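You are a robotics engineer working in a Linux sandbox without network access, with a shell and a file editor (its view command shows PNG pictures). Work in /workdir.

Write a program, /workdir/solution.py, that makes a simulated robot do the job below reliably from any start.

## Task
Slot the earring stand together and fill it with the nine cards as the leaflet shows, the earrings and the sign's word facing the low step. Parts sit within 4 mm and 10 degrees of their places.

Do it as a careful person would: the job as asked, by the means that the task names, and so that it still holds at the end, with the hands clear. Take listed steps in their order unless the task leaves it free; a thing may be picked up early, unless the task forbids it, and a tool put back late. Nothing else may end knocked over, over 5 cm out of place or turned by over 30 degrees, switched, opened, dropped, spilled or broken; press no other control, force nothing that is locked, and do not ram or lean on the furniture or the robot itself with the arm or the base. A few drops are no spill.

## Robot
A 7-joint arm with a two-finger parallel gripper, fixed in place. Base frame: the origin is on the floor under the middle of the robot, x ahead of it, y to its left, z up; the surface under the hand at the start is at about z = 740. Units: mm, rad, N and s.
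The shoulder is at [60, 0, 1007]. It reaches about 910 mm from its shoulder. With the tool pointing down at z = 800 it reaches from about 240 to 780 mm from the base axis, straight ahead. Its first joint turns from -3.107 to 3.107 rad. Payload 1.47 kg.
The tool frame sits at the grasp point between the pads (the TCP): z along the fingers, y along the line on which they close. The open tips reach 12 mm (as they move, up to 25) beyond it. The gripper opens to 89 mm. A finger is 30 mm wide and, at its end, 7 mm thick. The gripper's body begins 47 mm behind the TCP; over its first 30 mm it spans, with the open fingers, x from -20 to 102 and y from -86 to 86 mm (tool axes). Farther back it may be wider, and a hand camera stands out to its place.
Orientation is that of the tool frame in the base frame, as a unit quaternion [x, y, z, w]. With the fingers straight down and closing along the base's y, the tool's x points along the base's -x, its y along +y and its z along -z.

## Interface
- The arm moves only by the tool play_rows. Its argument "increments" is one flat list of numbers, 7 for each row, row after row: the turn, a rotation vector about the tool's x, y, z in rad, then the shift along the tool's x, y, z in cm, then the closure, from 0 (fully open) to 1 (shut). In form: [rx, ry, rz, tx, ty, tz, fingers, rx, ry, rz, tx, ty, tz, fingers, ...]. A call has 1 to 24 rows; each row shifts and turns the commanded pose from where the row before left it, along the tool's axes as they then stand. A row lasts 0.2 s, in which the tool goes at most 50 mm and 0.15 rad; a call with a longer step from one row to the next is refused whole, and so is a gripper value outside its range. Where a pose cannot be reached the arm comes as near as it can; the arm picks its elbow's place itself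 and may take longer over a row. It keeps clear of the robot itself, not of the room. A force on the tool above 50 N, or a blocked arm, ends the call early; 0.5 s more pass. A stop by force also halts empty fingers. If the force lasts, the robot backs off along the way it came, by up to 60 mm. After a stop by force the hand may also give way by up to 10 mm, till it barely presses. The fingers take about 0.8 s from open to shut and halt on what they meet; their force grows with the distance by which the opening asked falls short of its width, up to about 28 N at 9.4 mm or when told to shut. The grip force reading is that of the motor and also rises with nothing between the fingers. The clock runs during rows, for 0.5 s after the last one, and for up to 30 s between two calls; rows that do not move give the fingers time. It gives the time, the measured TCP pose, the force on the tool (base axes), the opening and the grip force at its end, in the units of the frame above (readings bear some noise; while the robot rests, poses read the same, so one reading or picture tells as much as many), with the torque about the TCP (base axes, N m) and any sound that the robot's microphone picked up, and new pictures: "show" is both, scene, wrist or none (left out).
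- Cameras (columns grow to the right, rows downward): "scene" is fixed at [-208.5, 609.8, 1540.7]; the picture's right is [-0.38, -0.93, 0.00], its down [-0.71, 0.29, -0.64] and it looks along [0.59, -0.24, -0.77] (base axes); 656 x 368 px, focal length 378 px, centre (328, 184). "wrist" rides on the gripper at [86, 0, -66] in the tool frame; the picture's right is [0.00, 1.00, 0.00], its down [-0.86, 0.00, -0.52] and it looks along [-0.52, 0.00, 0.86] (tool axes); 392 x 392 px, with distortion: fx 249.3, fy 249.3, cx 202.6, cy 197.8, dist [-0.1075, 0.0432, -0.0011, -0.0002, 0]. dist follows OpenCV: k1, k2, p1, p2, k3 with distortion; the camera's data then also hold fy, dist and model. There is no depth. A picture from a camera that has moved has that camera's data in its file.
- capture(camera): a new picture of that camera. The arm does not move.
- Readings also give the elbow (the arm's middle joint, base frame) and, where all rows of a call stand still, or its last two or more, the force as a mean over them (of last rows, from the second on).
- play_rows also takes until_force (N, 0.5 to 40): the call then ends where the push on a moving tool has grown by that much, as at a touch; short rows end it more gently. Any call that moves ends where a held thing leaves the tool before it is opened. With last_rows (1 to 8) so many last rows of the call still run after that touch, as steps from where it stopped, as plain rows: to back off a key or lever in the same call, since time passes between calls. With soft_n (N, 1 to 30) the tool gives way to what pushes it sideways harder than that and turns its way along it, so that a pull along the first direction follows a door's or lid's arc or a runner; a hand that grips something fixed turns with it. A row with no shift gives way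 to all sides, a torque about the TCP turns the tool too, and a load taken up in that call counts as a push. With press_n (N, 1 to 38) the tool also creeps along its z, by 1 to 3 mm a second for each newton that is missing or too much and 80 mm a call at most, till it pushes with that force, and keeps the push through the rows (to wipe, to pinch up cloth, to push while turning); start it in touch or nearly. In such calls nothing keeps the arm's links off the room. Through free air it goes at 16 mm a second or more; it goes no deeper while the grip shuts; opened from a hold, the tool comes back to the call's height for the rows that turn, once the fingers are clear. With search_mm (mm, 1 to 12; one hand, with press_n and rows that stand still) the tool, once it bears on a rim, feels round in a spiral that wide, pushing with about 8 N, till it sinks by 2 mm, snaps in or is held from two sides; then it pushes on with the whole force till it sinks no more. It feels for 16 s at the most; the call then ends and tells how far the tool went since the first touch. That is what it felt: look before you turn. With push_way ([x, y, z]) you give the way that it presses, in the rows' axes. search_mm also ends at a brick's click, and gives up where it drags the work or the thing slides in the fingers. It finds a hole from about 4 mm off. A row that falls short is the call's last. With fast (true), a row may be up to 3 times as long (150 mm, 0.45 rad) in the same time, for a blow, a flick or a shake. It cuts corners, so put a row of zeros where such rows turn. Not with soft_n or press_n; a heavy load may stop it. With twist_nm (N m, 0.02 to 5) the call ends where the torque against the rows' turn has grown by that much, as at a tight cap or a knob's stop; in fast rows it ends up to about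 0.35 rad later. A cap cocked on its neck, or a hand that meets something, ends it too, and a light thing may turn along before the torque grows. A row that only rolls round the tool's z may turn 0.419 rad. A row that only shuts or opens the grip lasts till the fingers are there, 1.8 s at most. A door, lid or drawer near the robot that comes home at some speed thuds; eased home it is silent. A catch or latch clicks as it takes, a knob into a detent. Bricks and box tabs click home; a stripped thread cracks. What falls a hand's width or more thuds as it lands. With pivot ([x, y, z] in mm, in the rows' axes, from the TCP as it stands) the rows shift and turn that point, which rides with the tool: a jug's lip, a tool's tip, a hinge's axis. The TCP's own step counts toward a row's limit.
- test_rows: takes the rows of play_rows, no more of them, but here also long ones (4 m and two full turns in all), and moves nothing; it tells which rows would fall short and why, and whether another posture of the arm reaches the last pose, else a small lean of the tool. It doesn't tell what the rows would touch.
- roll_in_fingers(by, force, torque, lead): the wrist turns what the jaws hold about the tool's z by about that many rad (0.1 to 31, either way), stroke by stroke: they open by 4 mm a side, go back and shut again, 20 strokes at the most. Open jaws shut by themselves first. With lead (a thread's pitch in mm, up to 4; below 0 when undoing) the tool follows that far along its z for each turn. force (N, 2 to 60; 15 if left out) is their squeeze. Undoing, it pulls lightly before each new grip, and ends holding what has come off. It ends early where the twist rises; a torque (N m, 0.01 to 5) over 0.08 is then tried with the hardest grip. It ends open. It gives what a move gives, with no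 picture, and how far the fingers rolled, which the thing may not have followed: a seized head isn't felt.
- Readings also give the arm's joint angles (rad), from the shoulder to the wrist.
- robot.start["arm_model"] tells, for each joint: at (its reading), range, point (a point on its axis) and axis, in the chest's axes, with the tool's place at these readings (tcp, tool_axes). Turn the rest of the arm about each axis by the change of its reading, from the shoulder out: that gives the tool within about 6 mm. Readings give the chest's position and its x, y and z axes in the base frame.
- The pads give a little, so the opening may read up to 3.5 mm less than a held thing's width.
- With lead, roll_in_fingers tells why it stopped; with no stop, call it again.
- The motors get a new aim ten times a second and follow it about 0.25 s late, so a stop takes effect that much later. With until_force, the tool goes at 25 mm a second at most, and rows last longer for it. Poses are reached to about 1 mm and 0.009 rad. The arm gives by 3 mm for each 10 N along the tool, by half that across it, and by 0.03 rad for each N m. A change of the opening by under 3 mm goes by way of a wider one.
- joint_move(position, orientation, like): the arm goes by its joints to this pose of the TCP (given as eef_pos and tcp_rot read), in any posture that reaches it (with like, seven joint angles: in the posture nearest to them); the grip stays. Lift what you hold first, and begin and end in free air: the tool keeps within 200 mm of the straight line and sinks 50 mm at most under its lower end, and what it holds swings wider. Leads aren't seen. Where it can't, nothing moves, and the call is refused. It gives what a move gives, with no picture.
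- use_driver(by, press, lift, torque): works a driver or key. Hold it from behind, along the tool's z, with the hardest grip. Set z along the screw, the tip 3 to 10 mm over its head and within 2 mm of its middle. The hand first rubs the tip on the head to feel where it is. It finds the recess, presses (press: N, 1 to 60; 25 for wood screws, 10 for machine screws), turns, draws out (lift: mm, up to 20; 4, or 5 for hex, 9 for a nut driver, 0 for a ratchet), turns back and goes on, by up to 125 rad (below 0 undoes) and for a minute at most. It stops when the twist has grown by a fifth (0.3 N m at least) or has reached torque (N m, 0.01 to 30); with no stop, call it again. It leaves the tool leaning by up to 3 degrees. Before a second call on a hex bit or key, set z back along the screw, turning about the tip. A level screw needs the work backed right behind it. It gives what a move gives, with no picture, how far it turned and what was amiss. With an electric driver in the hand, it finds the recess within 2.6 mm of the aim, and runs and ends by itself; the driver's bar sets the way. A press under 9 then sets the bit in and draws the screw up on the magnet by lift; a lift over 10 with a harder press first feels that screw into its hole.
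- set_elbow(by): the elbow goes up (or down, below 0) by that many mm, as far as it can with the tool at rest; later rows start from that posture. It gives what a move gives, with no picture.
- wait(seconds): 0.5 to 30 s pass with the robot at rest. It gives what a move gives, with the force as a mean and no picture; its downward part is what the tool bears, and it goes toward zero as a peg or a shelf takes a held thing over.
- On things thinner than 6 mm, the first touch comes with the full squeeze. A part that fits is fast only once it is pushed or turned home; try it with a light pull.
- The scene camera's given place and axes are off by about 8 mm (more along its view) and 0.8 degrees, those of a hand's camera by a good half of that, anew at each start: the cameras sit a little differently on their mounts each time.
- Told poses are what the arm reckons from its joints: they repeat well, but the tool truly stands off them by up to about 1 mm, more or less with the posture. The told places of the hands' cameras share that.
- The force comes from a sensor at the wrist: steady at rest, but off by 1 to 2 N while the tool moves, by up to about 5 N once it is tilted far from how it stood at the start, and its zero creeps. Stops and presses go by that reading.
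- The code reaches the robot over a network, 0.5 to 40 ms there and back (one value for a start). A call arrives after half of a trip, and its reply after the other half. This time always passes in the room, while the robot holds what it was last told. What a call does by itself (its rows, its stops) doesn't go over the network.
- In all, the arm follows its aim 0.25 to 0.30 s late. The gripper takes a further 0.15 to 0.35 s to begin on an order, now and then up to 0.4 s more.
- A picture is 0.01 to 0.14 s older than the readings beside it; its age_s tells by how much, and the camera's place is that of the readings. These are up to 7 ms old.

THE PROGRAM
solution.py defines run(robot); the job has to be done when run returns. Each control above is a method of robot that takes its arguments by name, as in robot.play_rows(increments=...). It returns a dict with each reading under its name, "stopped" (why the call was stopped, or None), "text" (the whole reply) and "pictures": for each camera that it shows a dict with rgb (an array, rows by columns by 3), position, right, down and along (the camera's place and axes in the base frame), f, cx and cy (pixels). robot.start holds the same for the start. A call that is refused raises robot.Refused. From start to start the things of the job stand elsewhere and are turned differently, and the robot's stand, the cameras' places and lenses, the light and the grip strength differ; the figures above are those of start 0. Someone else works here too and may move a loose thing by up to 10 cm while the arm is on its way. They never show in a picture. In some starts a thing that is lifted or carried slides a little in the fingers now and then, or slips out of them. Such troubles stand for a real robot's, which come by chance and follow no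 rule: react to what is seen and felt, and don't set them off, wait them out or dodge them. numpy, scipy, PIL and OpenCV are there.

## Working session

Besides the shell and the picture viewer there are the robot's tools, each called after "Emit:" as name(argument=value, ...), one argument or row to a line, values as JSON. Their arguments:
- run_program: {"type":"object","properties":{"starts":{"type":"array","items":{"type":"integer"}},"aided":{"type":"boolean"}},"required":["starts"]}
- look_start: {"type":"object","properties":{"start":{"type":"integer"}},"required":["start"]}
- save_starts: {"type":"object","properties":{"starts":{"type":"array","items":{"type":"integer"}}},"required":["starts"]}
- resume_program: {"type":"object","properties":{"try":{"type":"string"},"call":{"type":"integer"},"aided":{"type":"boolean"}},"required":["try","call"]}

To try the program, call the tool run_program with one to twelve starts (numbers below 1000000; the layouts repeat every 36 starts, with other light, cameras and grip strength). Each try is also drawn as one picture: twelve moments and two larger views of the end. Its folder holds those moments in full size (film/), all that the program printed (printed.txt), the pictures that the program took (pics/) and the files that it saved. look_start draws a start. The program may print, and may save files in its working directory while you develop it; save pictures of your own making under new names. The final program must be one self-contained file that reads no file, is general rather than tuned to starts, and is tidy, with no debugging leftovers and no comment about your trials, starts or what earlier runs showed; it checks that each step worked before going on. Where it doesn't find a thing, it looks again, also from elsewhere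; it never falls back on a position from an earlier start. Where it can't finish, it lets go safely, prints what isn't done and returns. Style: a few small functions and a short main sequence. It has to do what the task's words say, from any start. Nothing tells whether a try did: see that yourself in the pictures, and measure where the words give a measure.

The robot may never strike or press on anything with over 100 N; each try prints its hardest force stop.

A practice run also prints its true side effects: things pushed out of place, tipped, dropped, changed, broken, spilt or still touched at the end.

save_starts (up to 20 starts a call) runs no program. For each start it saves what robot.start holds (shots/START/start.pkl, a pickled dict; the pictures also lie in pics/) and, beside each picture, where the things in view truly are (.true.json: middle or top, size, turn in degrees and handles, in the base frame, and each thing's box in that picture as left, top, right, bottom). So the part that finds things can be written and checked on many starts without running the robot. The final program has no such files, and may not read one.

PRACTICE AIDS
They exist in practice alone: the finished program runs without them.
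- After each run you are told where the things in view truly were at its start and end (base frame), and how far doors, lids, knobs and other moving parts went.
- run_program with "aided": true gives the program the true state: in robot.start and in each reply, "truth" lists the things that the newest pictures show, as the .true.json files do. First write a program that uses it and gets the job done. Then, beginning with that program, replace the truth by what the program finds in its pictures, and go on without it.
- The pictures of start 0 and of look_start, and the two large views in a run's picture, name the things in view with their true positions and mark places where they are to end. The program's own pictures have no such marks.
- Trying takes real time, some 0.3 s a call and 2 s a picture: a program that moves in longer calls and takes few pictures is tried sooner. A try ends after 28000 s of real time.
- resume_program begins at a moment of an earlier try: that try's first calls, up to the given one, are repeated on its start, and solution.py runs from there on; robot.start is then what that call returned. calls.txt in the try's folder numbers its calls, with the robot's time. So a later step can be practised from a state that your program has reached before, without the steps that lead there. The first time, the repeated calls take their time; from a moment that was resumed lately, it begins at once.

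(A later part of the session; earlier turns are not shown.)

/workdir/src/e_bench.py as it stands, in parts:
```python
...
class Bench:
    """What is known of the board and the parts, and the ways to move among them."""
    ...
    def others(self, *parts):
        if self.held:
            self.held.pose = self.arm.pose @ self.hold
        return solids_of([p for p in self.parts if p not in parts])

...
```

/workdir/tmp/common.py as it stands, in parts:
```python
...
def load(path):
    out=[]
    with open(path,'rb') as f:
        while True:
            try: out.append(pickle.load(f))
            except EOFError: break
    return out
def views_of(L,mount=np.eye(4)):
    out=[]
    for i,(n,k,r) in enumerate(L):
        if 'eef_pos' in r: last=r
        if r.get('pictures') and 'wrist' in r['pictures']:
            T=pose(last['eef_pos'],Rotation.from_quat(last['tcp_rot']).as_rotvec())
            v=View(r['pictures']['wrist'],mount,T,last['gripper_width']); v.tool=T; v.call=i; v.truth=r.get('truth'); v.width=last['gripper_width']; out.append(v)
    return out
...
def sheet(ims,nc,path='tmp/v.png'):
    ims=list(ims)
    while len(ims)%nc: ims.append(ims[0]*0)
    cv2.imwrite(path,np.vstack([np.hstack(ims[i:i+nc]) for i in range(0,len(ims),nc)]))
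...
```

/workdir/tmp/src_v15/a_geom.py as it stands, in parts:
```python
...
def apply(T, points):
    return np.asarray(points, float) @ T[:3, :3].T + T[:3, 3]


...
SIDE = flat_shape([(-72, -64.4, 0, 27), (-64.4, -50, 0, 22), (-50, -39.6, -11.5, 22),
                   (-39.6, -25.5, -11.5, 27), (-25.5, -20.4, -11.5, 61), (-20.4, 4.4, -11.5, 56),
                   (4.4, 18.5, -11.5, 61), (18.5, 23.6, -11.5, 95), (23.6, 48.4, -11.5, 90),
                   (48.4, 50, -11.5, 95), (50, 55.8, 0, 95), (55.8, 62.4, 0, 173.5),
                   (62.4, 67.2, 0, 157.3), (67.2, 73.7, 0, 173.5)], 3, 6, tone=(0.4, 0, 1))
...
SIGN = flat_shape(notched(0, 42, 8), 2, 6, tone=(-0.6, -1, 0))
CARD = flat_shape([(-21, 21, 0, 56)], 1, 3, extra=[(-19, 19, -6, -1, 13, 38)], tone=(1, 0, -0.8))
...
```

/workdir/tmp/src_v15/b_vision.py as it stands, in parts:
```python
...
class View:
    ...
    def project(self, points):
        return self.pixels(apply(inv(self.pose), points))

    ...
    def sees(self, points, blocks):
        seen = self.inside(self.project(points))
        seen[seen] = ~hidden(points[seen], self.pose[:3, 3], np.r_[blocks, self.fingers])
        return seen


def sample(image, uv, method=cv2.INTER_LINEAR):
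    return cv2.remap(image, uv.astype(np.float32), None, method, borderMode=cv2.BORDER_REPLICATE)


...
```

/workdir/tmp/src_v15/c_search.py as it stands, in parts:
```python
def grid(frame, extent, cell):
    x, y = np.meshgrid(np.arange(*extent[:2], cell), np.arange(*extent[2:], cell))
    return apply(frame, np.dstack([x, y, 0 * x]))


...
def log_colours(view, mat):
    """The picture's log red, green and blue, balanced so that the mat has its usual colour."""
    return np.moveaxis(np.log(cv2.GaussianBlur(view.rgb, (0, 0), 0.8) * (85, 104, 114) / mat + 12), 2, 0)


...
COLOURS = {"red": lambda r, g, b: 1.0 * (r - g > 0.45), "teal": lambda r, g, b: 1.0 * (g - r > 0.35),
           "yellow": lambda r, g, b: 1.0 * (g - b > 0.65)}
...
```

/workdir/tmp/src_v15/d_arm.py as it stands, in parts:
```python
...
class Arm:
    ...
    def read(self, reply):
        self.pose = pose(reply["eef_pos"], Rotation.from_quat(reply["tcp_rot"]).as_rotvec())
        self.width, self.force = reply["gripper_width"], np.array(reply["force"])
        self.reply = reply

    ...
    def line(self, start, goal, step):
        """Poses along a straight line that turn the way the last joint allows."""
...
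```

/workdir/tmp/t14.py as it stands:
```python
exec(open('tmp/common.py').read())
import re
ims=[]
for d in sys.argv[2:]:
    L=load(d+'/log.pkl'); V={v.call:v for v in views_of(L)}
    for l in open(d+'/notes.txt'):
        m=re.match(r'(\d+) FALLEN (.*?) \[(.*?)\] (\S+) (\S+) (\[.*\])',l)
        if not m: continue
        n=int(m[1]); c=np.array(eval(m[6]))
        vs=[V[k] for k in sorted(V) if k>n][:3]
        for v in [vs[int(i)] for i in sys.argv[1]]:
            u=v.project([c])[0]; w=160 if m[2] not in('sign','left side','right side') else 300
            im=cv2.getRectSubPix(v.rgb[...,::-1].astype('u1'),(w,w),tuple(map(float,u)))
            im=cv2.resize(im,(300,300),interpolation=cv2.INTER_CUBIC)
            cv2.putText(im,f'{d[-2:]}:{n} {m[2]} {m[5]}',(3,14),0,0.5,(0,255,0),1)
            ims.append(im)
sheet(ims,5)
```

Emit:
run_program(
  starts=[58,59,60,61,62,63],
  aided=true,
)

```text
start 58: the program ran to its end; ended at 107 s after 46 calls; force stops 0; side effects: none; picture: runs/016_start58/film.png
truly, at the start (base frame, mm): stepped side middle [504.0, 299.0, 847.0], turned -45.0 degrees; stepped side middle [568.0, 235.0, 847.0], turned -45.0 degrees; slotted rail middle [385.0, 117.0, 761.0], turned -45.0 degrees; red disc earring card middle [77.0, 509.0, 786.0], turned -45.0 degrees; teal disc earring card middle [160.0, 504.0, 786.0], turned -45.0 degrees; yellow disc earring card middle [-5.0, 514.0, 786.0], turned -45.0 degrees; slotted rail middle [424.0, 155.0, 761.0], turned -45.0 degrees; teal drop earring card middle [72.0, 591.0, 786.0], turned -45.0 degrees; yellow drop earring card middle [82.0, 426.0, 786.0], turned -45.0 degrees; red drop earring card middle [121.0, 465.0, 786.0], turned -45.0 degrees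; slotted rail middle [462.0, 193.0, 761.0], turned -45.0 degrees; yellow bar earring card middle [38.0, 470.0, 786.0], turned -45.0 degrees; red bar earring card middle [33.0, 552.0, 786.0], turned -45.0 degrees; teal bar earring card middle [116.0, 547.0, 786.0], turned -45.0 degrees; earrings sign middle [202.0, 619.0, 773.0], turned -45.0 degrees; earring stand base middle [325.0, 403.0, 761.0], turned -45.0 degrees
truly, at the end (base frame, mm): stepped side middle [413.0, 431.0, 772.0], turned 45.0 degrees; stepped side middle [568.0, 235.0, 847.0], turned -45.0 degrees; slotted rail middle [385.0, 117.0, 761.0], turned -45.0 degrees; red disc earring card middle [77.0, 508.0, 785.0], turned -45.0 degrees; teal disc earring card middle [160.0, 503.0, 785.0], turned -45.0 degrees; yellow disc earring card middle [-6.0, 513.0, 785.0], turned -45.0 degrees; slotted rail middle [424.0, 155.0, 761.0], turned -45.0 degrees; teal drop earring card middle [72.0, 591.0, 785.0], turned -45.0 degrees; yellow drop earring card middle [82.0, 425.0, 785.0], turned -45.0 degrees; red drop earring card middle [121.0, 464.0, 785.0], turned -45.0 degrees; slotted rail middle [462.0, 193.0, 761.0], turned -45.0 degrees; yellow bar earring card middle [38.0, 469.0, 785.0], turned -45.0 degrees; red bar earring card middle [33.0, 552.0, 785.0], turned -45.0 degrees; teal bar earring card middle [116.0, 547.0, 785.0], turned -45.0 degrees; earrings sign middle [202.0, 619.0, 773.0], turned -45.0 degrees; earring stand base middle [325.0, 403.0, 761.0], turned -45.0 degrees
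left side: the arm was stopped on its way
left side: x
Not done: left side, right side, low rail, middle rail, top rail, yellow disc, teal disc, red disc, red drop, yellow drop, teal drop, teal bar, red bar, yellow bar, sign

start 59: the program ran to its end; ended at 237 s after 133 calls; force stops 0; side effects: none; picture: runs/016_start59/film.png
truly, at the start (base frame, mm): stepped side middle [469.0, 334.0, 847.0], turned -45.0 degrees; stepped side middle [532.0, 271.0, 847.0], turned -45.0 degrees; slotted rail middle [252.0, 215.0, 760.0], turned -32.0 degrees; red disc earring card middle [42.0, 544.0, 786.0], turned -45.0 degrees; teal disc earring card middle [125.0, 539.0, 786.0], turned -45.0 degrees; yellow disc earring card middle [-41.0, 549.0, 786.0], turned -45.0 degrees; slotted rail middle [388.0, 190.0, 761.0], turned -45.0 degrees; teal drop earring card middle [37.0, 626.0, 786.0], turned -45.0 degrees; yellow drop earring card middle [47.0, 461.0, 786.0], turned -45.0 degrees; red drop earring card middle [86.0, 500.0, 786.0], turned -45.0 degrees; slotted rail middle [426.0, 228.0, 761.0], turned -45.0 degrees; yellow bar earring card middle [3.0, 505.0, 786.0], turned -45.0 degrees; red bar earring card middle [-2.0, 588.0, 786.0], turned -45.0 degrees; teal bar earring card middle [81.0, 583.0, 786.0], turned -45.0 degrees; earrings sign middle [166.0, 654.0, 773.0], turned -45.0 degrees; earring stand base middle [290.0, 438.0, 761.0], turned -45.0 degrees
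truly, at the end (base frame, mm): stepped side middle [485.0, 364.0, 837.0], turned -45.0 degrees; stepped side middle [532.0, 271.0, 847.0], turned -45.0 degrees; slotted rail middle [251.0, 214.0, 759.0], turned -33.0 degrees; red disc earring card middle [41.0, 543.0, 785.0], turned -45.0 degrees; teal disc earring card middle [124.0, 538.0, 785.0], turned -45.0 degrees; yellow disc earring card middle [-42.0, 548.0, 785.0], turned -45.0 degrees; slotted rail middle [388.0, 190.0, 761.0], turned -45.0 degrees; teal drop earring card middle [36.0, 625.0, 785.0], turned -45.0 degrees; yellow drop earring card middle [46.0, 460.0, 785.0], turned -45.0 degrees; red drop earring card middle [85.0, 499.0, 785.0], turned -45.0 degrees; slotted rail middle [426.0, 228.0, 761.0], turned -45.0 degrees; yellow bar earring card middle [2.0, 504.0, 785.0], turned -45.0 degrees; red bar earring card middle [-3.0, 587.0, 785.0], turned -45.0 degrees; teal bar earring card middle [80.0, 582.0, 785.0], turned -45.0 degrees; earrings sign middle [166.0, 654.0, 773.0], turned -45.0 degrees; earring stand base middle [290.0, 438.0, 761.0], turned -45.0 degrees
left side: the arm was stopped on its way
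left side: it did not go in
left side: it is not where it was expected
left side: x
Not done: left side, right side, low rail, middle rail, top rail, yellow disc, teal disc, red disc, red drop, yellow drop, teal drop, teal bar, red bar, yellow bar, sign

start 60: the program ran to its end; ended at 159 s after 68 calls; force stops 0; side effects: none; picture: runs/016_start60/film.png
truly, at the start (base frame, mm): stepped side middle [610.0, 334.0, 847.0], turned -45.0 degrees; stepped side middle [674.0, 271.0, 847.0], turned -45.0 degrees; slotted rail middle [477.0, 114.0, 749.0], turned 134.0 degrees; red disc earring card middle [183.0, 544.0, 786.0], turned -45.0 degrees; teal disc earring card middle [266.0, 539.0, 786.0], turned -45.0 degrees; yellow disc earring card middle [101.0, 549.0, 786.0], turned -45.0 degrees; slotted rail middle [549.0, 356.0, 761.0], turned 49.0 degrees; teal drop earring card middle [178.0, 626.0, 786.0], turned -45.0 degrees; yellow drop earring card middle [188.0, 461.0, 786.0], turned -45.0 degrees; red drop earring card middle [227.0, 500.0, 786.0], turned -45.0 degrees; slotted rail middle [733.0, 198.0, 754.0], turned -127.0 degrees; yellow bar earring card middle [144.0, 505.0, 786.0], turned -45.0 degrees; red bar earring card middle [139.0, 588.0, 786.0], turned -45.0 degrees; teal bar earring card middle [222.0, 583.0, 786.0], turned -45.0 degrees; earrings sign middle [308.0, 654.0, 773.0], turned -45.0 degrees; earring stand base middle [431.0, 438.0, 761.0], turned -45.0 degrees
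truly, at the end (base frame, mm): stepped side middle [478.0, 544.0, 767.0], turned 40.0 degrees; stepped side middle [674.0, 271.0, 847.0], turned -45.0 degrees; slotted rail middle [477.0, 114.0, 749.0], turned 134.0 degrees; red disc earring card middle [183.0, 543.0, 785.0], turned -45.0 degrees; teal disc earring card middle [265.0, 538.0, 785.0], turned -45.0 degrees; yellow disc earring card middle [100.0, 548.0, 785.0], turned -45.0 degrees; slotted rail middle [517.0, 176.0, 761.0], turned -45.0 degrees; teal drop earring card middle [177.0, 626.0, 785.0], turned -45.0 degrees; yellow drop earring card middle [187.0, 460.0, 785.0], turned -45.0 degrees; red drop earring card middle [226.0, 499.0, 785.0], turned -45.0 degrees; slotted rail middle [733.0, 198.0, 754.0], turned -127.0 degrees; yellow bar earring card middle [143.0, 504.0, 785.0], turned -45.0 degrees; red bar earring card middle [138.0, 587.0, 785.0], turned -45.0 degrees; teal bar earring card middle [221.0, 582.0, 785.0], turned -45.0 degrees; earrings sign middle [308.0, 654.0, 773.0], turned -45.0 degrees; earring stand base middle [431.0, 438.0, 761.0], turned -45.0 degrees
left side: the arm was stopped on its way
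left side: x
Not done: left side, right side, low rail, middle rail, top rail, yellow disc, teal disc, red disc, red drop, yellow drop, teal drop, teal bar, red bar, yellow bar, sign

start 61: the program ran to its end; ended at 140 s after 63 calls; force stops 0; side effects: none; picture: runs/016_start61/film.png
truly, at the start (base frame, mm): stepped side middle [575.0, 299.0, 847.0], turned -45.0 degrees; stepped side middle [639.0, 235.0, 847.0], turned -45.0 degrees; slotted rail middle [456.0, 117.0, 761.0], turned -45.0 degrees; red disc earring card middle [148.0, 509.0, 786.0], turned -45.0 degrees; teal disc earring card middle [231.0, 504.0, 786.0], turned -45.0 degrees; yellow disc earring card middle [65.0, 514.0, 786.0], turned -45.0 degrees; slotted rail middle [494.0, 155.0, 761.0], turned -45.0 degrees; teal drop earring card middle [143.0, 591.0, 786.0], turned -45.0 degrees; yellow drop earring card middle [153.0, 426.0, 786.0], turned -45.0 degrees; red drop earring card middle [192.0, 465.0, 786.0], turned -45.0 degrees; slotted rail middle [682.0, 196.0, 761.0], turned 51.0 degrees; yellow bar earring card middle [109.0, 470.0, 786.0], turned -45.0 degrees; red bar earring card middle [104.0, 552.0, 786.0], turned -45.0 degrees; teal bar earring card middle [187.0, 547.0, 786.0], turned -45.0 degrees; earrings sign middle [272.0, 619.0, 773.0], turned -45.0 degrees
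truly, at the end (base frame, mm): stepped side middle [336.0, 463.0, 851.0], turned -45.0 degrees; stepped side middle [649.0, 224.0, 847.0], turned -45.0 degrees; slotted rail middle [456.0, 117.0, 761.0], turned -45.0 degrees; red disc earring card middle [147.0, 508.0, 785.0], turned -45.0 degrees; teal disc earring card middle [230.0, 503.0, 785.0], turned -45.0 degrees; yellow disc earring card middle [64.0, 513.0, 785.0], turned -45.0 degrees; slotted rail middle [494.0, 155.0, 761.0], turned -45.0 degrees; yellow drop earring card middle [152.0, 425.0, 785.0], turned -45.0 degrees; red drop earring card middle [191.0, 464.0, 785.0], turned -45.0 degrees; slotted rail middle [682.0, 196.0, 761.0], turned 51.0 degrees; yellow bar earring card middle [108.0, 469.0, 785.0], turned -45.0 degrees; red bar earring card middle [103.0, 551.0, 785.0], turned -45.0 degrees; teal bar earring card middle [186.0, 546.0, 785.0], turned -45.0 degrees; earrings sign middle [272.0, 619.0, 773.0], turned -45.0 degrees; earring stand base middle [396.0, 403.0, 761.0], turned -45.0 degrees
right side: the arm was stopped on its way
right side: x
Not done: right side, low rail, middle rail, top rail, yellow disc, teal disc, red disc, red drop, yellow drop, teal drop, teal bar, red bar, yellow bar, sign

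start 62: the program ran to its end; ended at 139 s after 63 calls; force stops 0; side effects: none; picture: runs/016_start62/film.png
truly, at the start (base frame, mm): stepped side middle [469.0, 334.0, 847.0], turned -45.0 degrees; stepped side middle [532.0, 271.0, 847.0], turned -45.0 degrees; slotted rail middle [293.0, 185.0, 761.0], turned -40.0 degrees; red disc earring card middle [42.0, 544.0, 786.0], turned -45.0 degrees; teal disc earring card middle [125.0, 539.0, 786.0], turned -45.0 degrees; yellow disc earring card middle [-41.0, 549.0, 786.0], turned -45.0 degrees; slotted rail middle [388.0, 190.0, 761.0], turned -45.0 degrees; teal drop earring card middle [37.0, 626.0, 786.0], turned -45.0 degrees; yellow drop earring card middle [47.0, 461.0, 786.0], turned -45.0 degrees; red drop earring card middle [86.0, 500.0, 786.0], turned -45.0 degrees; slotted rail middle [558.0, 221.0, 761.0], turned -126.0 degrees; yellow bar earring card middle [3.0, 505.0, 786.0], turned -45.0 degrees; red bar earring card middle [-2.0, 588.0, 786.0], turned -45.0 degrees; teal bar earring card middle [81.0, 583.0, 786.0], turned -45.0 degrees; earrings sign middle [166.0, 654.0, 773.0], turned -45.0 degrees
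truly, at the end (base frame, mm): stepped side middle [230.0, 499.0, 851.0], turned -45.0 degrees; stepped side middle [348.0, 411.0, 773.0], turned -23.0 degrees; slotted rail middle [293.0, 185.0, 761.0], turned -40.0 degrees; red disc earring card middle [41.0, 543.0, 785.0], turned -45.0 degrees; teal disc earring card middle [124.0, 538.0, 785.0], turned -45.0 degrees; yellow disc earring card middle [-42.0, 548.0, 785.0], turned -45.0 degrees; slotted rail middle [388.0, 190.0, 761.0], turned -45.0 degrees; teal drop earring card middle [36.0, 626.0, 785.0], turned -45.0 degrees; yellow drop earring card middle [46.0, 460.0, 785.0], turned -45.0 degrees; red drop earring card middle [85.0, 499.0, 785.0], turned -45.0 degrees; slotted rail middle [558.0, 221.0, 761.0], turned -126.0 degrees; yellow bar earring card middle [2.0, 504.0, 785.0], turned -45.0 degrees; red bar earring card middle [-3.0, 587.0, 785.0], turned -45.0 degrees; teal bar earring card middle [80.0, 582.0, 785.0], turned -45.0 degrees; earrings sign middle [166.0, 654.0, 773.0], turned -45.0 degrees; earring stand base middle [290.0, 438.0, 761.0], turned -45.0 degrees
right side: the arm was stopped on its way
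right side: x
Not done: right side, low rail, middle rail, top rail, yellow disc, teal disc, red disc, red drop, yellow drop, teal drop, teal bar, red bar, yellow bar, sign

start 63: the program ran to its end; ended at 110 s after 46 calls; force stops 0; side effects: none; picture: runs/016_start63/film.png
truly, at the start (base frame, mm): stepped side middle [575.0, 441.0, 847.0], turned -45.0 degrees; stepped side middle [639.0, 377.0, 847.0], turned -45.0 degrees; slotted rail middle [456.0, 258.0, 761.0], turned -45.0 degrees; red disc earring card middle [148.0, 650.0, 786.0], turned -45.0 degrees; teal disc earring card middle [231.0, 645.0, 786.0], turned -45.0 degrees; yellow disc earring card middle [65.0, 655.0, 786.0], turned -45.0 degrees; slotted rail middle [532.0, 241.0, 761.0], turned -43.0 degrees; teal drop earring card middle [143.0, 733.0, 786.0], turned -45.0 degrees; yellow drop earring card middle [153.0, 567.0, 786.0], turned -45.0 degrees; red drop earring card middle [192.0, 606.0, 786.0], turned -45.0 degrees; slotted rail middle [696.0, 318.0, 759.0], turned -113.0 degrees; yellow bar earring card middle [109.0, 611.0, 786.0], turned -45.0 degrees; red bar earring card middle [104.0, 694.0, 786.0], turned -45.0 degrees; teal bar earring card middle [187.0, 689.0, 786.0], turned -45.0 degrees; earrings sign middle [272.0, 760.0, 773.0], turned -45.0 degrees; earring stand board middle [378.0, 527.0, 753.0], turned -45.0 degrees
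truly, at the end (base frame, mm): stepped side middle [476.0, 544.0, 773.0], turned 38.0 degrees; stepped side middle [639.0, 377.0, 847.0], turned -45.0 degrees; slotted rail middle [456.0, 258.0, 761.0], turned -45.0 degrees; red disc earring card middle [147.0, 649.0, 785.0], turned -45.0 degrees; teal disc earring card middle [230.0, 644.0, 785.0], turned -45.0 degrees; yellow disc earring card middle [65.0, 654.0, 785.0], turned -45.0 degrees; slotted rail middle [532.0, 241.0, 761.0], turned -43.0 degrees; teal drop earring card middle [142.0, 732.0, 785.0], turned -45.0 degrees; yellow drop earring card middle [152.0, 567.0, 785.0], turned -45.0 degrees; red drop earring card middle [191.0, 606.0, 785.0], turned -45.0 degrees; slotted rail middle [696.0, 318.0, 759.0], turned -113.0 degrees; yellow bar earring card middle [109.0, 611.0, 785.0], turned -45.0 degrees; red bar earring card middle [104.0, 693.0, 785.0], turned -45.0 degrees; teal bar earring card middle [186.0, 688.0, 785.0], turned -45.0 degrees; earrings sign middle [272.0, 760.0, 773.0], turned -45.0 degrees; earring stand base middle [396.0, 544.0, 761.0], turned -45.0 degrees
left side: the arm was stopped on its way
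left side: x
Not done: left side, right side, low rail, middle rail, top rail, yellow disc, teal disc, red disc, red drop, yellow drop, teal drop, teal bar, red bar, yellow bar, sign
```

```bash
cd /workdir && for d in runs/016_*; do echo $d; grep -h -E " (SLIP|FALLEN) " $d/notes.txt | cut -c1-150; done; grep -v "fit " runs/016_start59/notes.txt | sed -n 8,40p | cut -c1-150; python tmp/t14.py 01 runs/016_*
```

```text
runs/016_start58
32 SLIP left side 5 18 0.0
38 FALLEN left side [43. 82. 19.] 45.0 89 [413.0, 431.0, 772.0]
runs/016_start59
32 SLIP left side 0 18 6.4
125 FALLEN left side [189.  85.  84.] -45.0 83 [485.0, 364.0, 837.0]
runs/016_start60
54 SLIP left side 7 18 0.0
60 FALLEN left side [-42. 108.  14.] 40.0 90 [478.0, 544.0, 767.0]
runs/016_start61
49 SLIP right side 0 15 0.0
55 FALLEN right side [306.  50.  94.] -45.0 10 [649.0, 224.0, 847.0]
runs/016_start62
49 SLIP right side 7 15 0.0
55 FALLEN right side [60. 22. 20.] -23.0 90 [348.0, 411.0, 773.0]
runs/016_start63
32 SLIP left side 4 18 0.0
38 FALLEN left side [59. 57. 20.] 38.0 90 [476.0, 544.0, 773.0]
32 TROUBLE the arm was stopped on its way
42 gripped left side 6.1 [-0.2 -0.2 -0.1] 27.3 0.04
45   held truth left side [ -3.4  -0.2 -22.1] 6 0.4
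45 hold left side 0.39 0.52 [-3.2 -0.1  1.4 -0.   1.2 -0. ]
48 inserted left side (0, 0) 28.9 [ 0.1 -0.1  0.3]
51   held truth left side [ -6.5  -0.5 -18.9] 9 0.6
51 hold left side 0.18 0.44 [-8.6 -0.2  3.9 -0.   3.4 -0. ]
54 inserted left side (0, 0) 27.5 [-0.3  0.   0.3]
57   held truth left side [ -7.4   1.  -15.3] 10 0.0
57 hold left side 0.12 0.68 [-13.4  -0.    6.4  -0.    5.3   0. ]
62 inserted left side (2.5, 0) 16.1 [-0.5  0.5  0.2]
65   held truth left side [-12.8   1.   -8.3] 15 0.2
65 hold left side 0.04 0.55 [-14.5   0.1   7.    0.    5.8   0. ]
70 inserted left side (-2.5, 0) 16.9 [-0.7  0.1  0.4]
73   held truth left side [ -9.9   1.2 -10. ] 12 0.4
73 hold left side 0.09 0.53 [-16.3   0.1   8.    0.    6.6  -0. ]
78 inserted left side (0, 2) 13.9 [-0.5  0.3 -0.6]
81   held truth left side [-11.6   0.5  -5.7] 14 0.3
81 hold left side 0.21 0.6 [-16.7  -0.3   8.2  -0.    6.7   0. ]
85 inserted left side (0, -2) 15.0 [-0.6  0.8  0.1]
88   held truth left side [-8.   0.3 -8.1] 12 0.2
88 hold left side 0.55 0.8 [-15.2  -0.2   7.3  -0.    6.1   0. ]
91 inserted left side (5, 0) 20.4 [-0.3  0.7  0.6]
94   held truth left side [-7.4  1.3 -7.1] 11 0.2
94 hold left side 0.63 0.78 [-11.6  -0.1   5.4  -0.    4.6   0. ]
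99 inserted left side (-5, 0) 12.8 [-1.   0.6 -0.4]
102   held truth left side [-8.   1.5 -5.9] 12 0.0
102 hold left side 0.59 0.59 [ 0.1 -0.  -0.  -0.  -0.   0. ]
105 inserted left side (0, 0) 12.1 [-0.5  0.6 -0.3]
106 TROUBLE it did not go in
116 gripped left side 0.0 [-0.2 -0.2 -0.2] 22.4 0.56
118 TROUBLE it is not where it was expected
125 FALLEN left side [189.  85.  84.] -45.0 83 [485.0, 364.0, 837.0]
```

View /workdir/tmp/v.png

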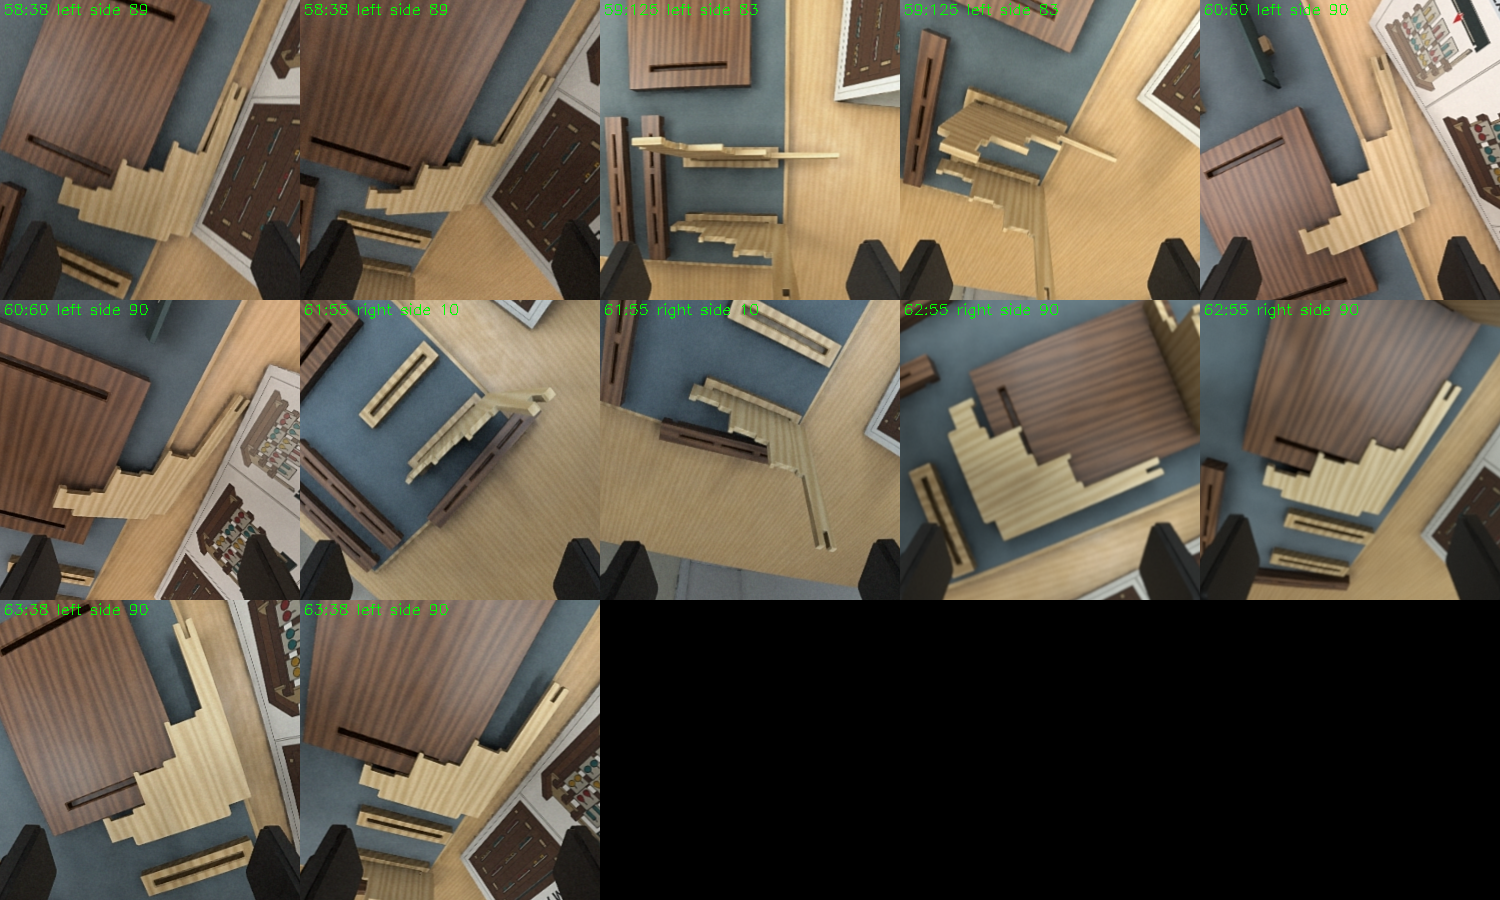

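```bash
cd /workdir && cat >> tmp/common.py <<'E'
import re
def note(*a):
    if VERBOSE: print('   ',*a)
VERBOSE=False
K = np.array([1, 1, 1, 57.3, 57.3, 57.3])
class FakeRobot:
    def __init__(s,start): s.start=start
def bench_at(d,L,statefile):
    st=pickle.load(open(statefile,'rb')); b=Bench(FakeRobot(L[0][2])); b.arm.mount=st['mount']; b.mat=st['mat']
    for p,(T,seated,last) in zip(b.parts,st['parts']): p.pose,p.seated,p.last_seen=T,seated,last
    b.arm.read([r for n,k,r in L[:st['n']+1] if 'eef_pos' in r][-1]); b.arm.aim=b.arm.pose
    return b,st['n']
def falls(dirs):
    for d in dirs:
        L=load(d+'/log.pkl')
        for l in open(d+'/notes.txt'):
            m=re.match(r'(\d+) FALLEN (.*?) \[(.*?)\] (\S+) (\S+) (\[.*\])',l)
            if not m: continue
            n=int(m[1]); sf=[f for f in glob.glob(f'{d}/state_*_{m[2].replace(" ","_")}.pkl')]
            sf=max(sf,key=lambda f:int(f.split('state_')[1].split('_')[0]))
            b,n0=bench_at(d,L,sf); part=[p for p in b.parts if p.name==m[2]][0]
            if part.pose is not None: part.last_seen,part.pose=part.pose,None
            V=views_of(L,b.arm.mount)
            yield dict(tag=f'{d.split("start")[1]}:{n0}',bench=b,part=part,far=[v for v in V if v.call<=n][-2:],near=[v for v in V if v.call>n][:3],centre=np.array(eval(m[6])),yaw=float(m[4]),tilt=float(m[5]),dir=d,n=n0)
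E
cat > tmp/t15.py <<'E'
exec(open('tmp/common.py').read())
def ramp(v,a,b): return np.clip((v-a)/(b-a),0,1)
def white(r,g,b): return np.maximum(ramp(r,4.8,5.0)*ramp(r-b,0.36,0.26), sum(m(r,g,b) for m in COLOURS.values())*ramp(np.maximum(r,g),4.5,4.7))
def birch(r,g,b): return ramp(g-b,0.1,0.2)*ramp(r-g-0.45*(g-b),0.06,0.01)
def green(r,g,b): return ramp(g-r,0.1,0.2)*ramp(2*g-r-b,0.14,0.22)
M={CARD:white,SIDE:birch,SIGN:green}
ims=[]
for f in falls(sorted(glob.glob('runs/01[56]_*'))):
    if f['tag'] not in sys.argv[1:]: continue
    v=f['far'][0]; m=M[f['part'].shape](*log_colours(v,f['bench'].mat))
    ims+=[v.rgb[...,::-1].astype('u1'),np.dstack([np.clip(m,0,1)*255]*3).astype('u1')]
sheet(ims,4)
E
python tmp/t15.py 44:253 46:103 48:288 44:275 58:33 62:50
```

```text
(no output)
```

View /workdir/tmp/v.png

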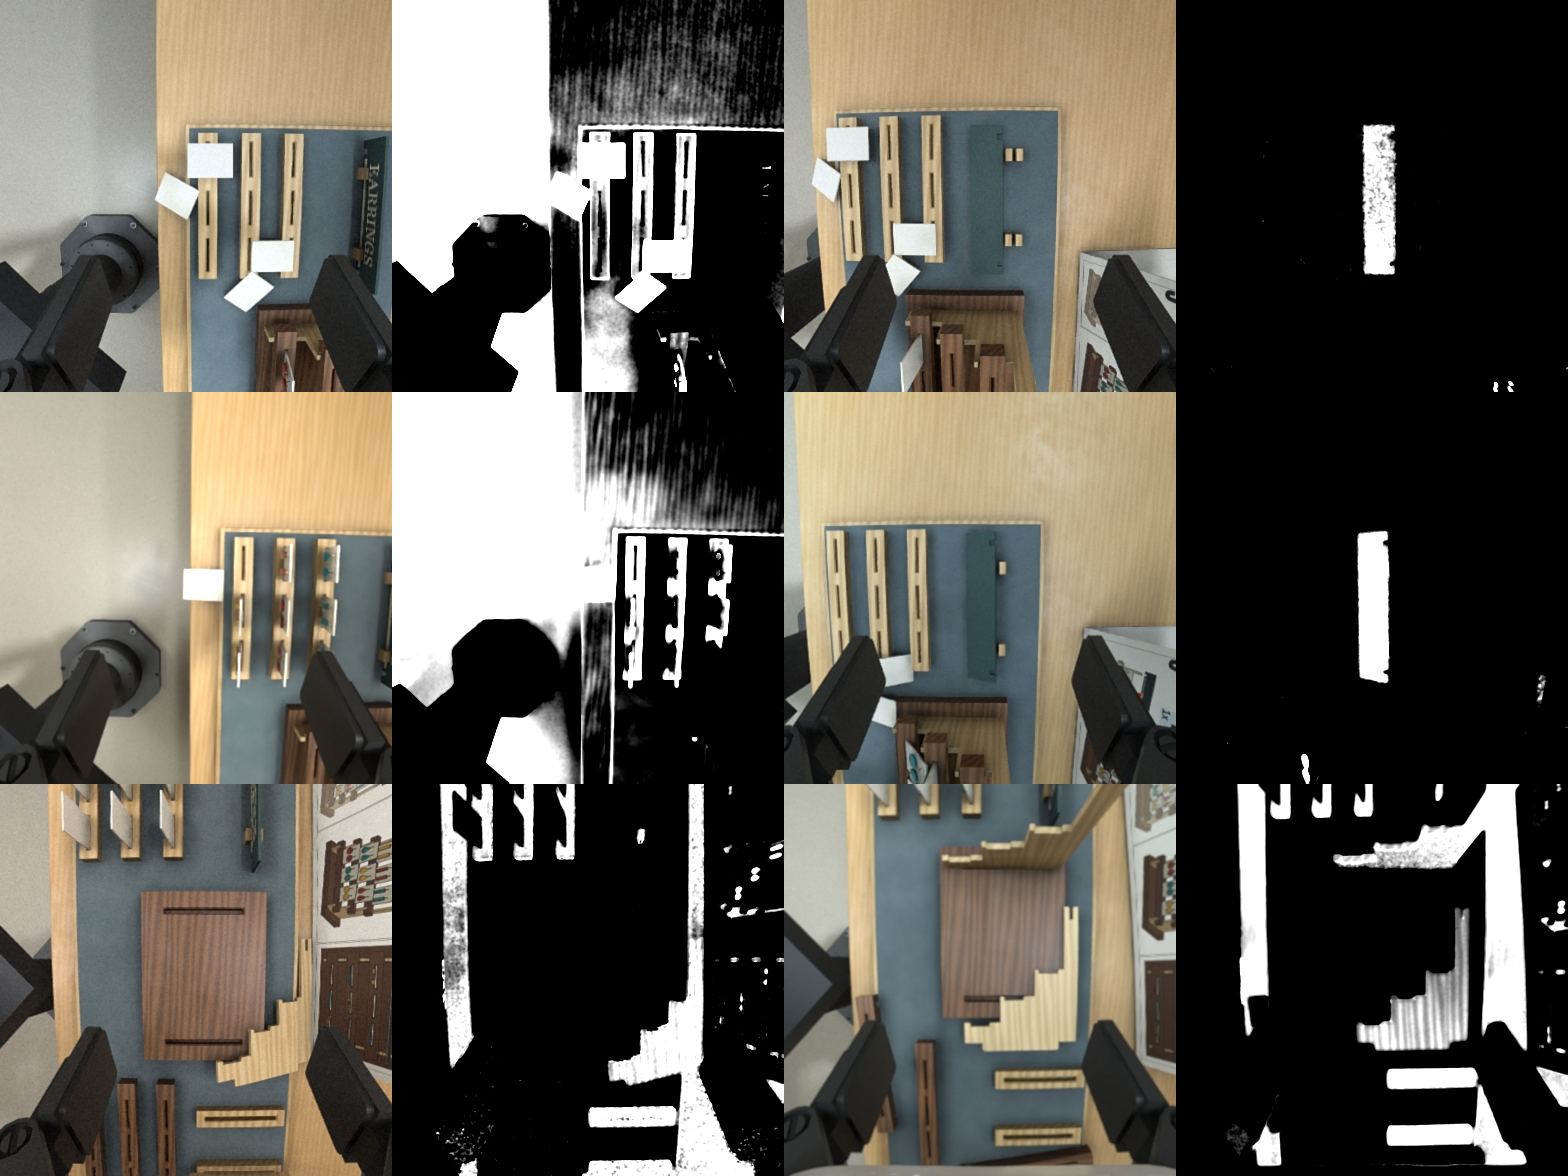

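```bash
cd /workdir && cat > tmp/t16.py <<'E'
exec(open('tmp/common.py').read())
import matplotlib; matplotlib.use('Agg'); import matplotlib.pyplot as plt
D={k:[] for k in ('card','holder','table','mat','base','side')}
for f in falls(sorted(glob.glob('runs/01[56]_*'))):
    b=f['bench']; B=b.board.pose; bl=b.others(f['part'])
    P=dict(holder=[(x,y+7,14.5) for y in (-150,-95,-40) for x in range(-335,-160,20)],table=[(x,-205,-11.5) for x in range(-400,300,40)]+[(-400,y,-11.5) for y in range(-200,100,30)],
      mat=[(x,y,0.5) for x in range(-330,130,40) for y in (-130,5)],base=[(x,y,18.5) for x in range(-70,80,30) for y in (-72,0)])
    P={k:apply(B,v) for k,v in P.items()}; P={k:v[np.linalg.norm(v-f['centre'],axis=1)>(60 if f['part'].shape is CARD else 130)] for k,v in P.items()}
    if f['part'].shape is CARD: P['card']=f['centre']+np.random.default_rng(0).uniform(-13,13,(12,3))*[1,1,0]
    for v in f['far']+f['near']:
        C=np.dstack(log_colours(v,b.mat)).astype('f4')
        for k,p in P.items():
            p=p[v.sees(p,bl)]
            if len(p): D[k].append(sample(C,v.project(p)[None])[0])
fig,ax=plt.subplots(1,2,figsize=(14,6))
for k,c in D.items():
    if not c: continue
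    r,g,b=np.concatenate(c).T; ax[0].plot(r-b,b,'.',ms=3,label=k); ax[1].plot(g-b,r-g,'.',ms=3)
ax[0].legend(); ax[0].set_xlim(-.5,.9); ax[0].set_ylim(3.8,5.7); ax[1].set_xlim(-.3,.7); ax[1].set_ylim(-.4,.5); ax[0].grid(); ax[1].grid(); plt.tight_layout(); plt.savefig('tmp/v.png',dpi=80)
E
python tmp/t16.py
```

```text
Traceback (most recent call last):
  File "/workdir/tmp/t16.py", line 2, in <module>
    import matplotlib; matplotlib.use('Agg'); import matplotlib.pyplot as plt
    ^^^^^^^^^^^^^^^^^
ModuleNotFoundError: No module named 'matplotlib'
```

View /workdir/tmp/v.png

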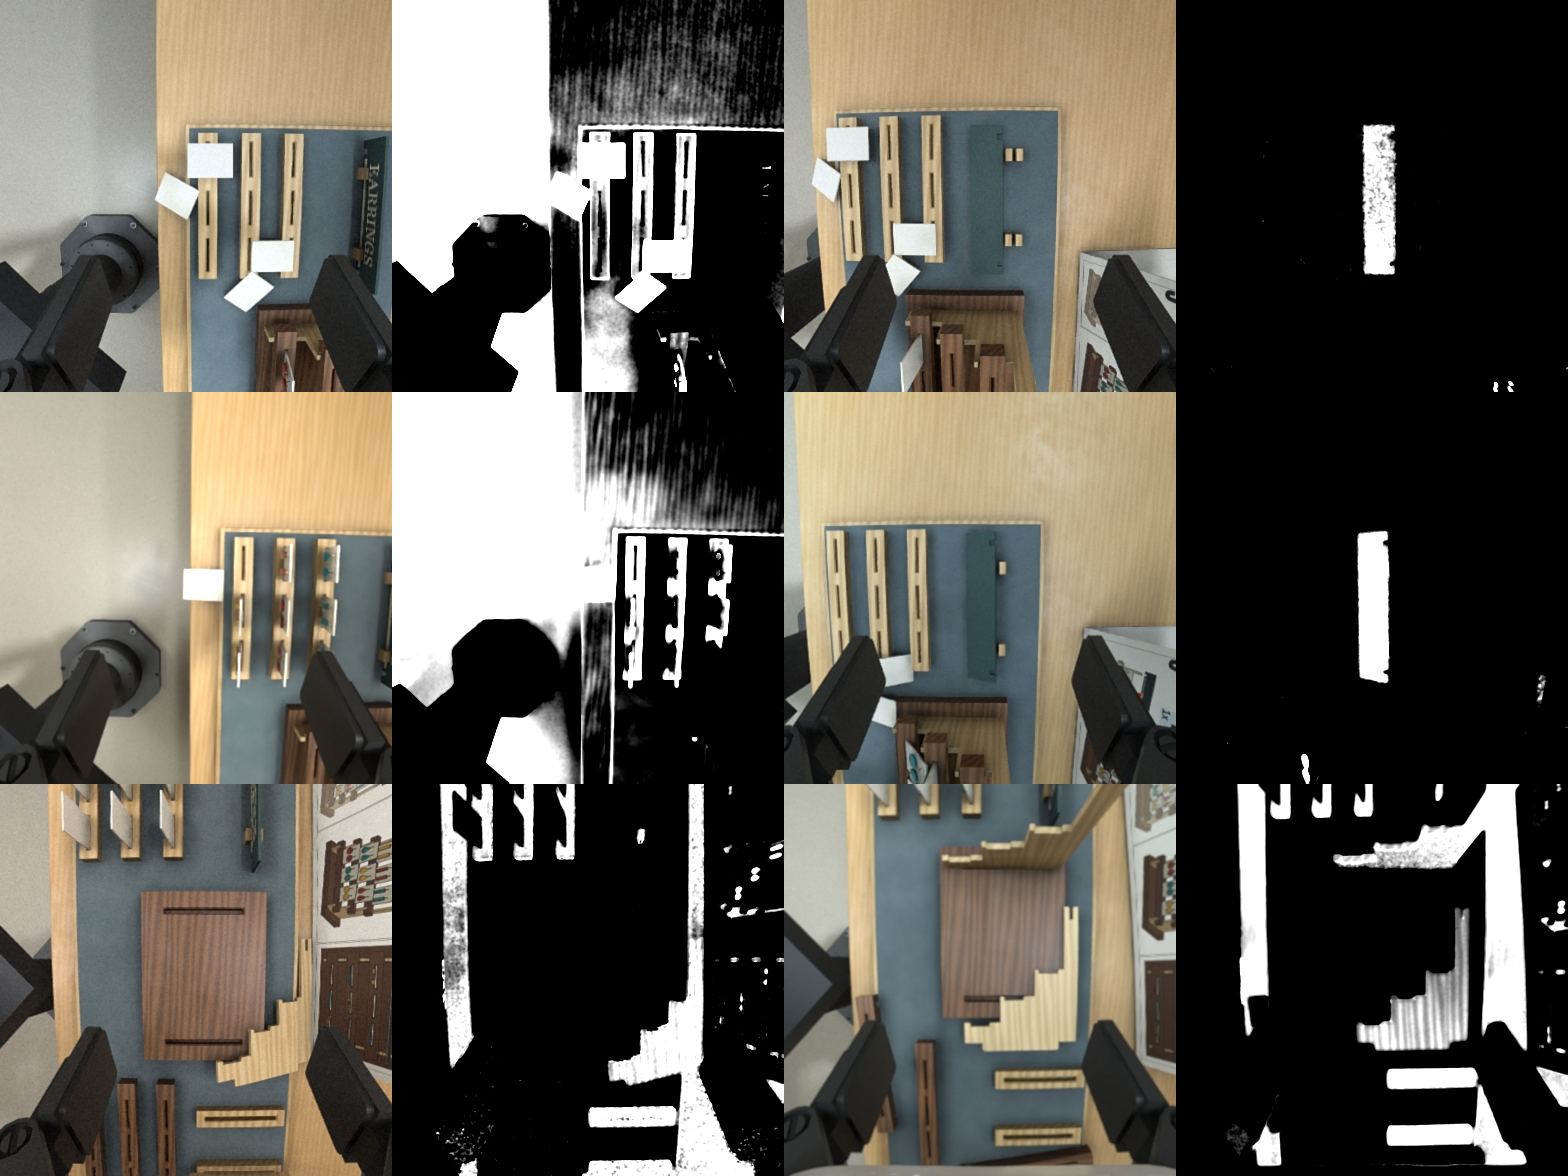

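```bash
cd /workdir && python - <<'E'
s=open('tmp/t16.py').read()
s=s.replace("import matplotlib; matplotlib.use('Agg'); import matplotlib.pyplot as plt\n","")
s=s[:s.index('fig,ax')]+'''
im=np.full((560,840,3),255,'u1'); col=dict(card=(0,0,255),holder=(0,160,0),table=(0,200,220),mat=(255,0,0),base=(60,60,60))
for x in np.arange(-.4,.9,.1): cv2.line(im,(int((x+.5)*600),0),(int((x+.5)*600),560),(220,)*3); cv2.putText(im,'%.1f'%x,(int((x+.5)*600),555),0,.4,0)
for y in np.arange(4.3,5.7,.1): cv2.line(im,(0,int((5.7-y)*400)),(840,int((5.7-y)*400)),(220,)*3); cv2.putText(im,'%.1f'%y,(0,int((5.7-y)*400)),0,.4,0)
for k,c in D.items():
    if c:
        for r,g,b in np.concatenate(c): cv2.circle(im,(int((r-b+.5)*600),int((5.7-b)*400)),1,col[k],-1)
cv2.imwrite('tmp/v.png',im)
'''
open('tmp/t16.py','w').write(s)
E
python tmp/t16.py
```

```text
(no output)
```

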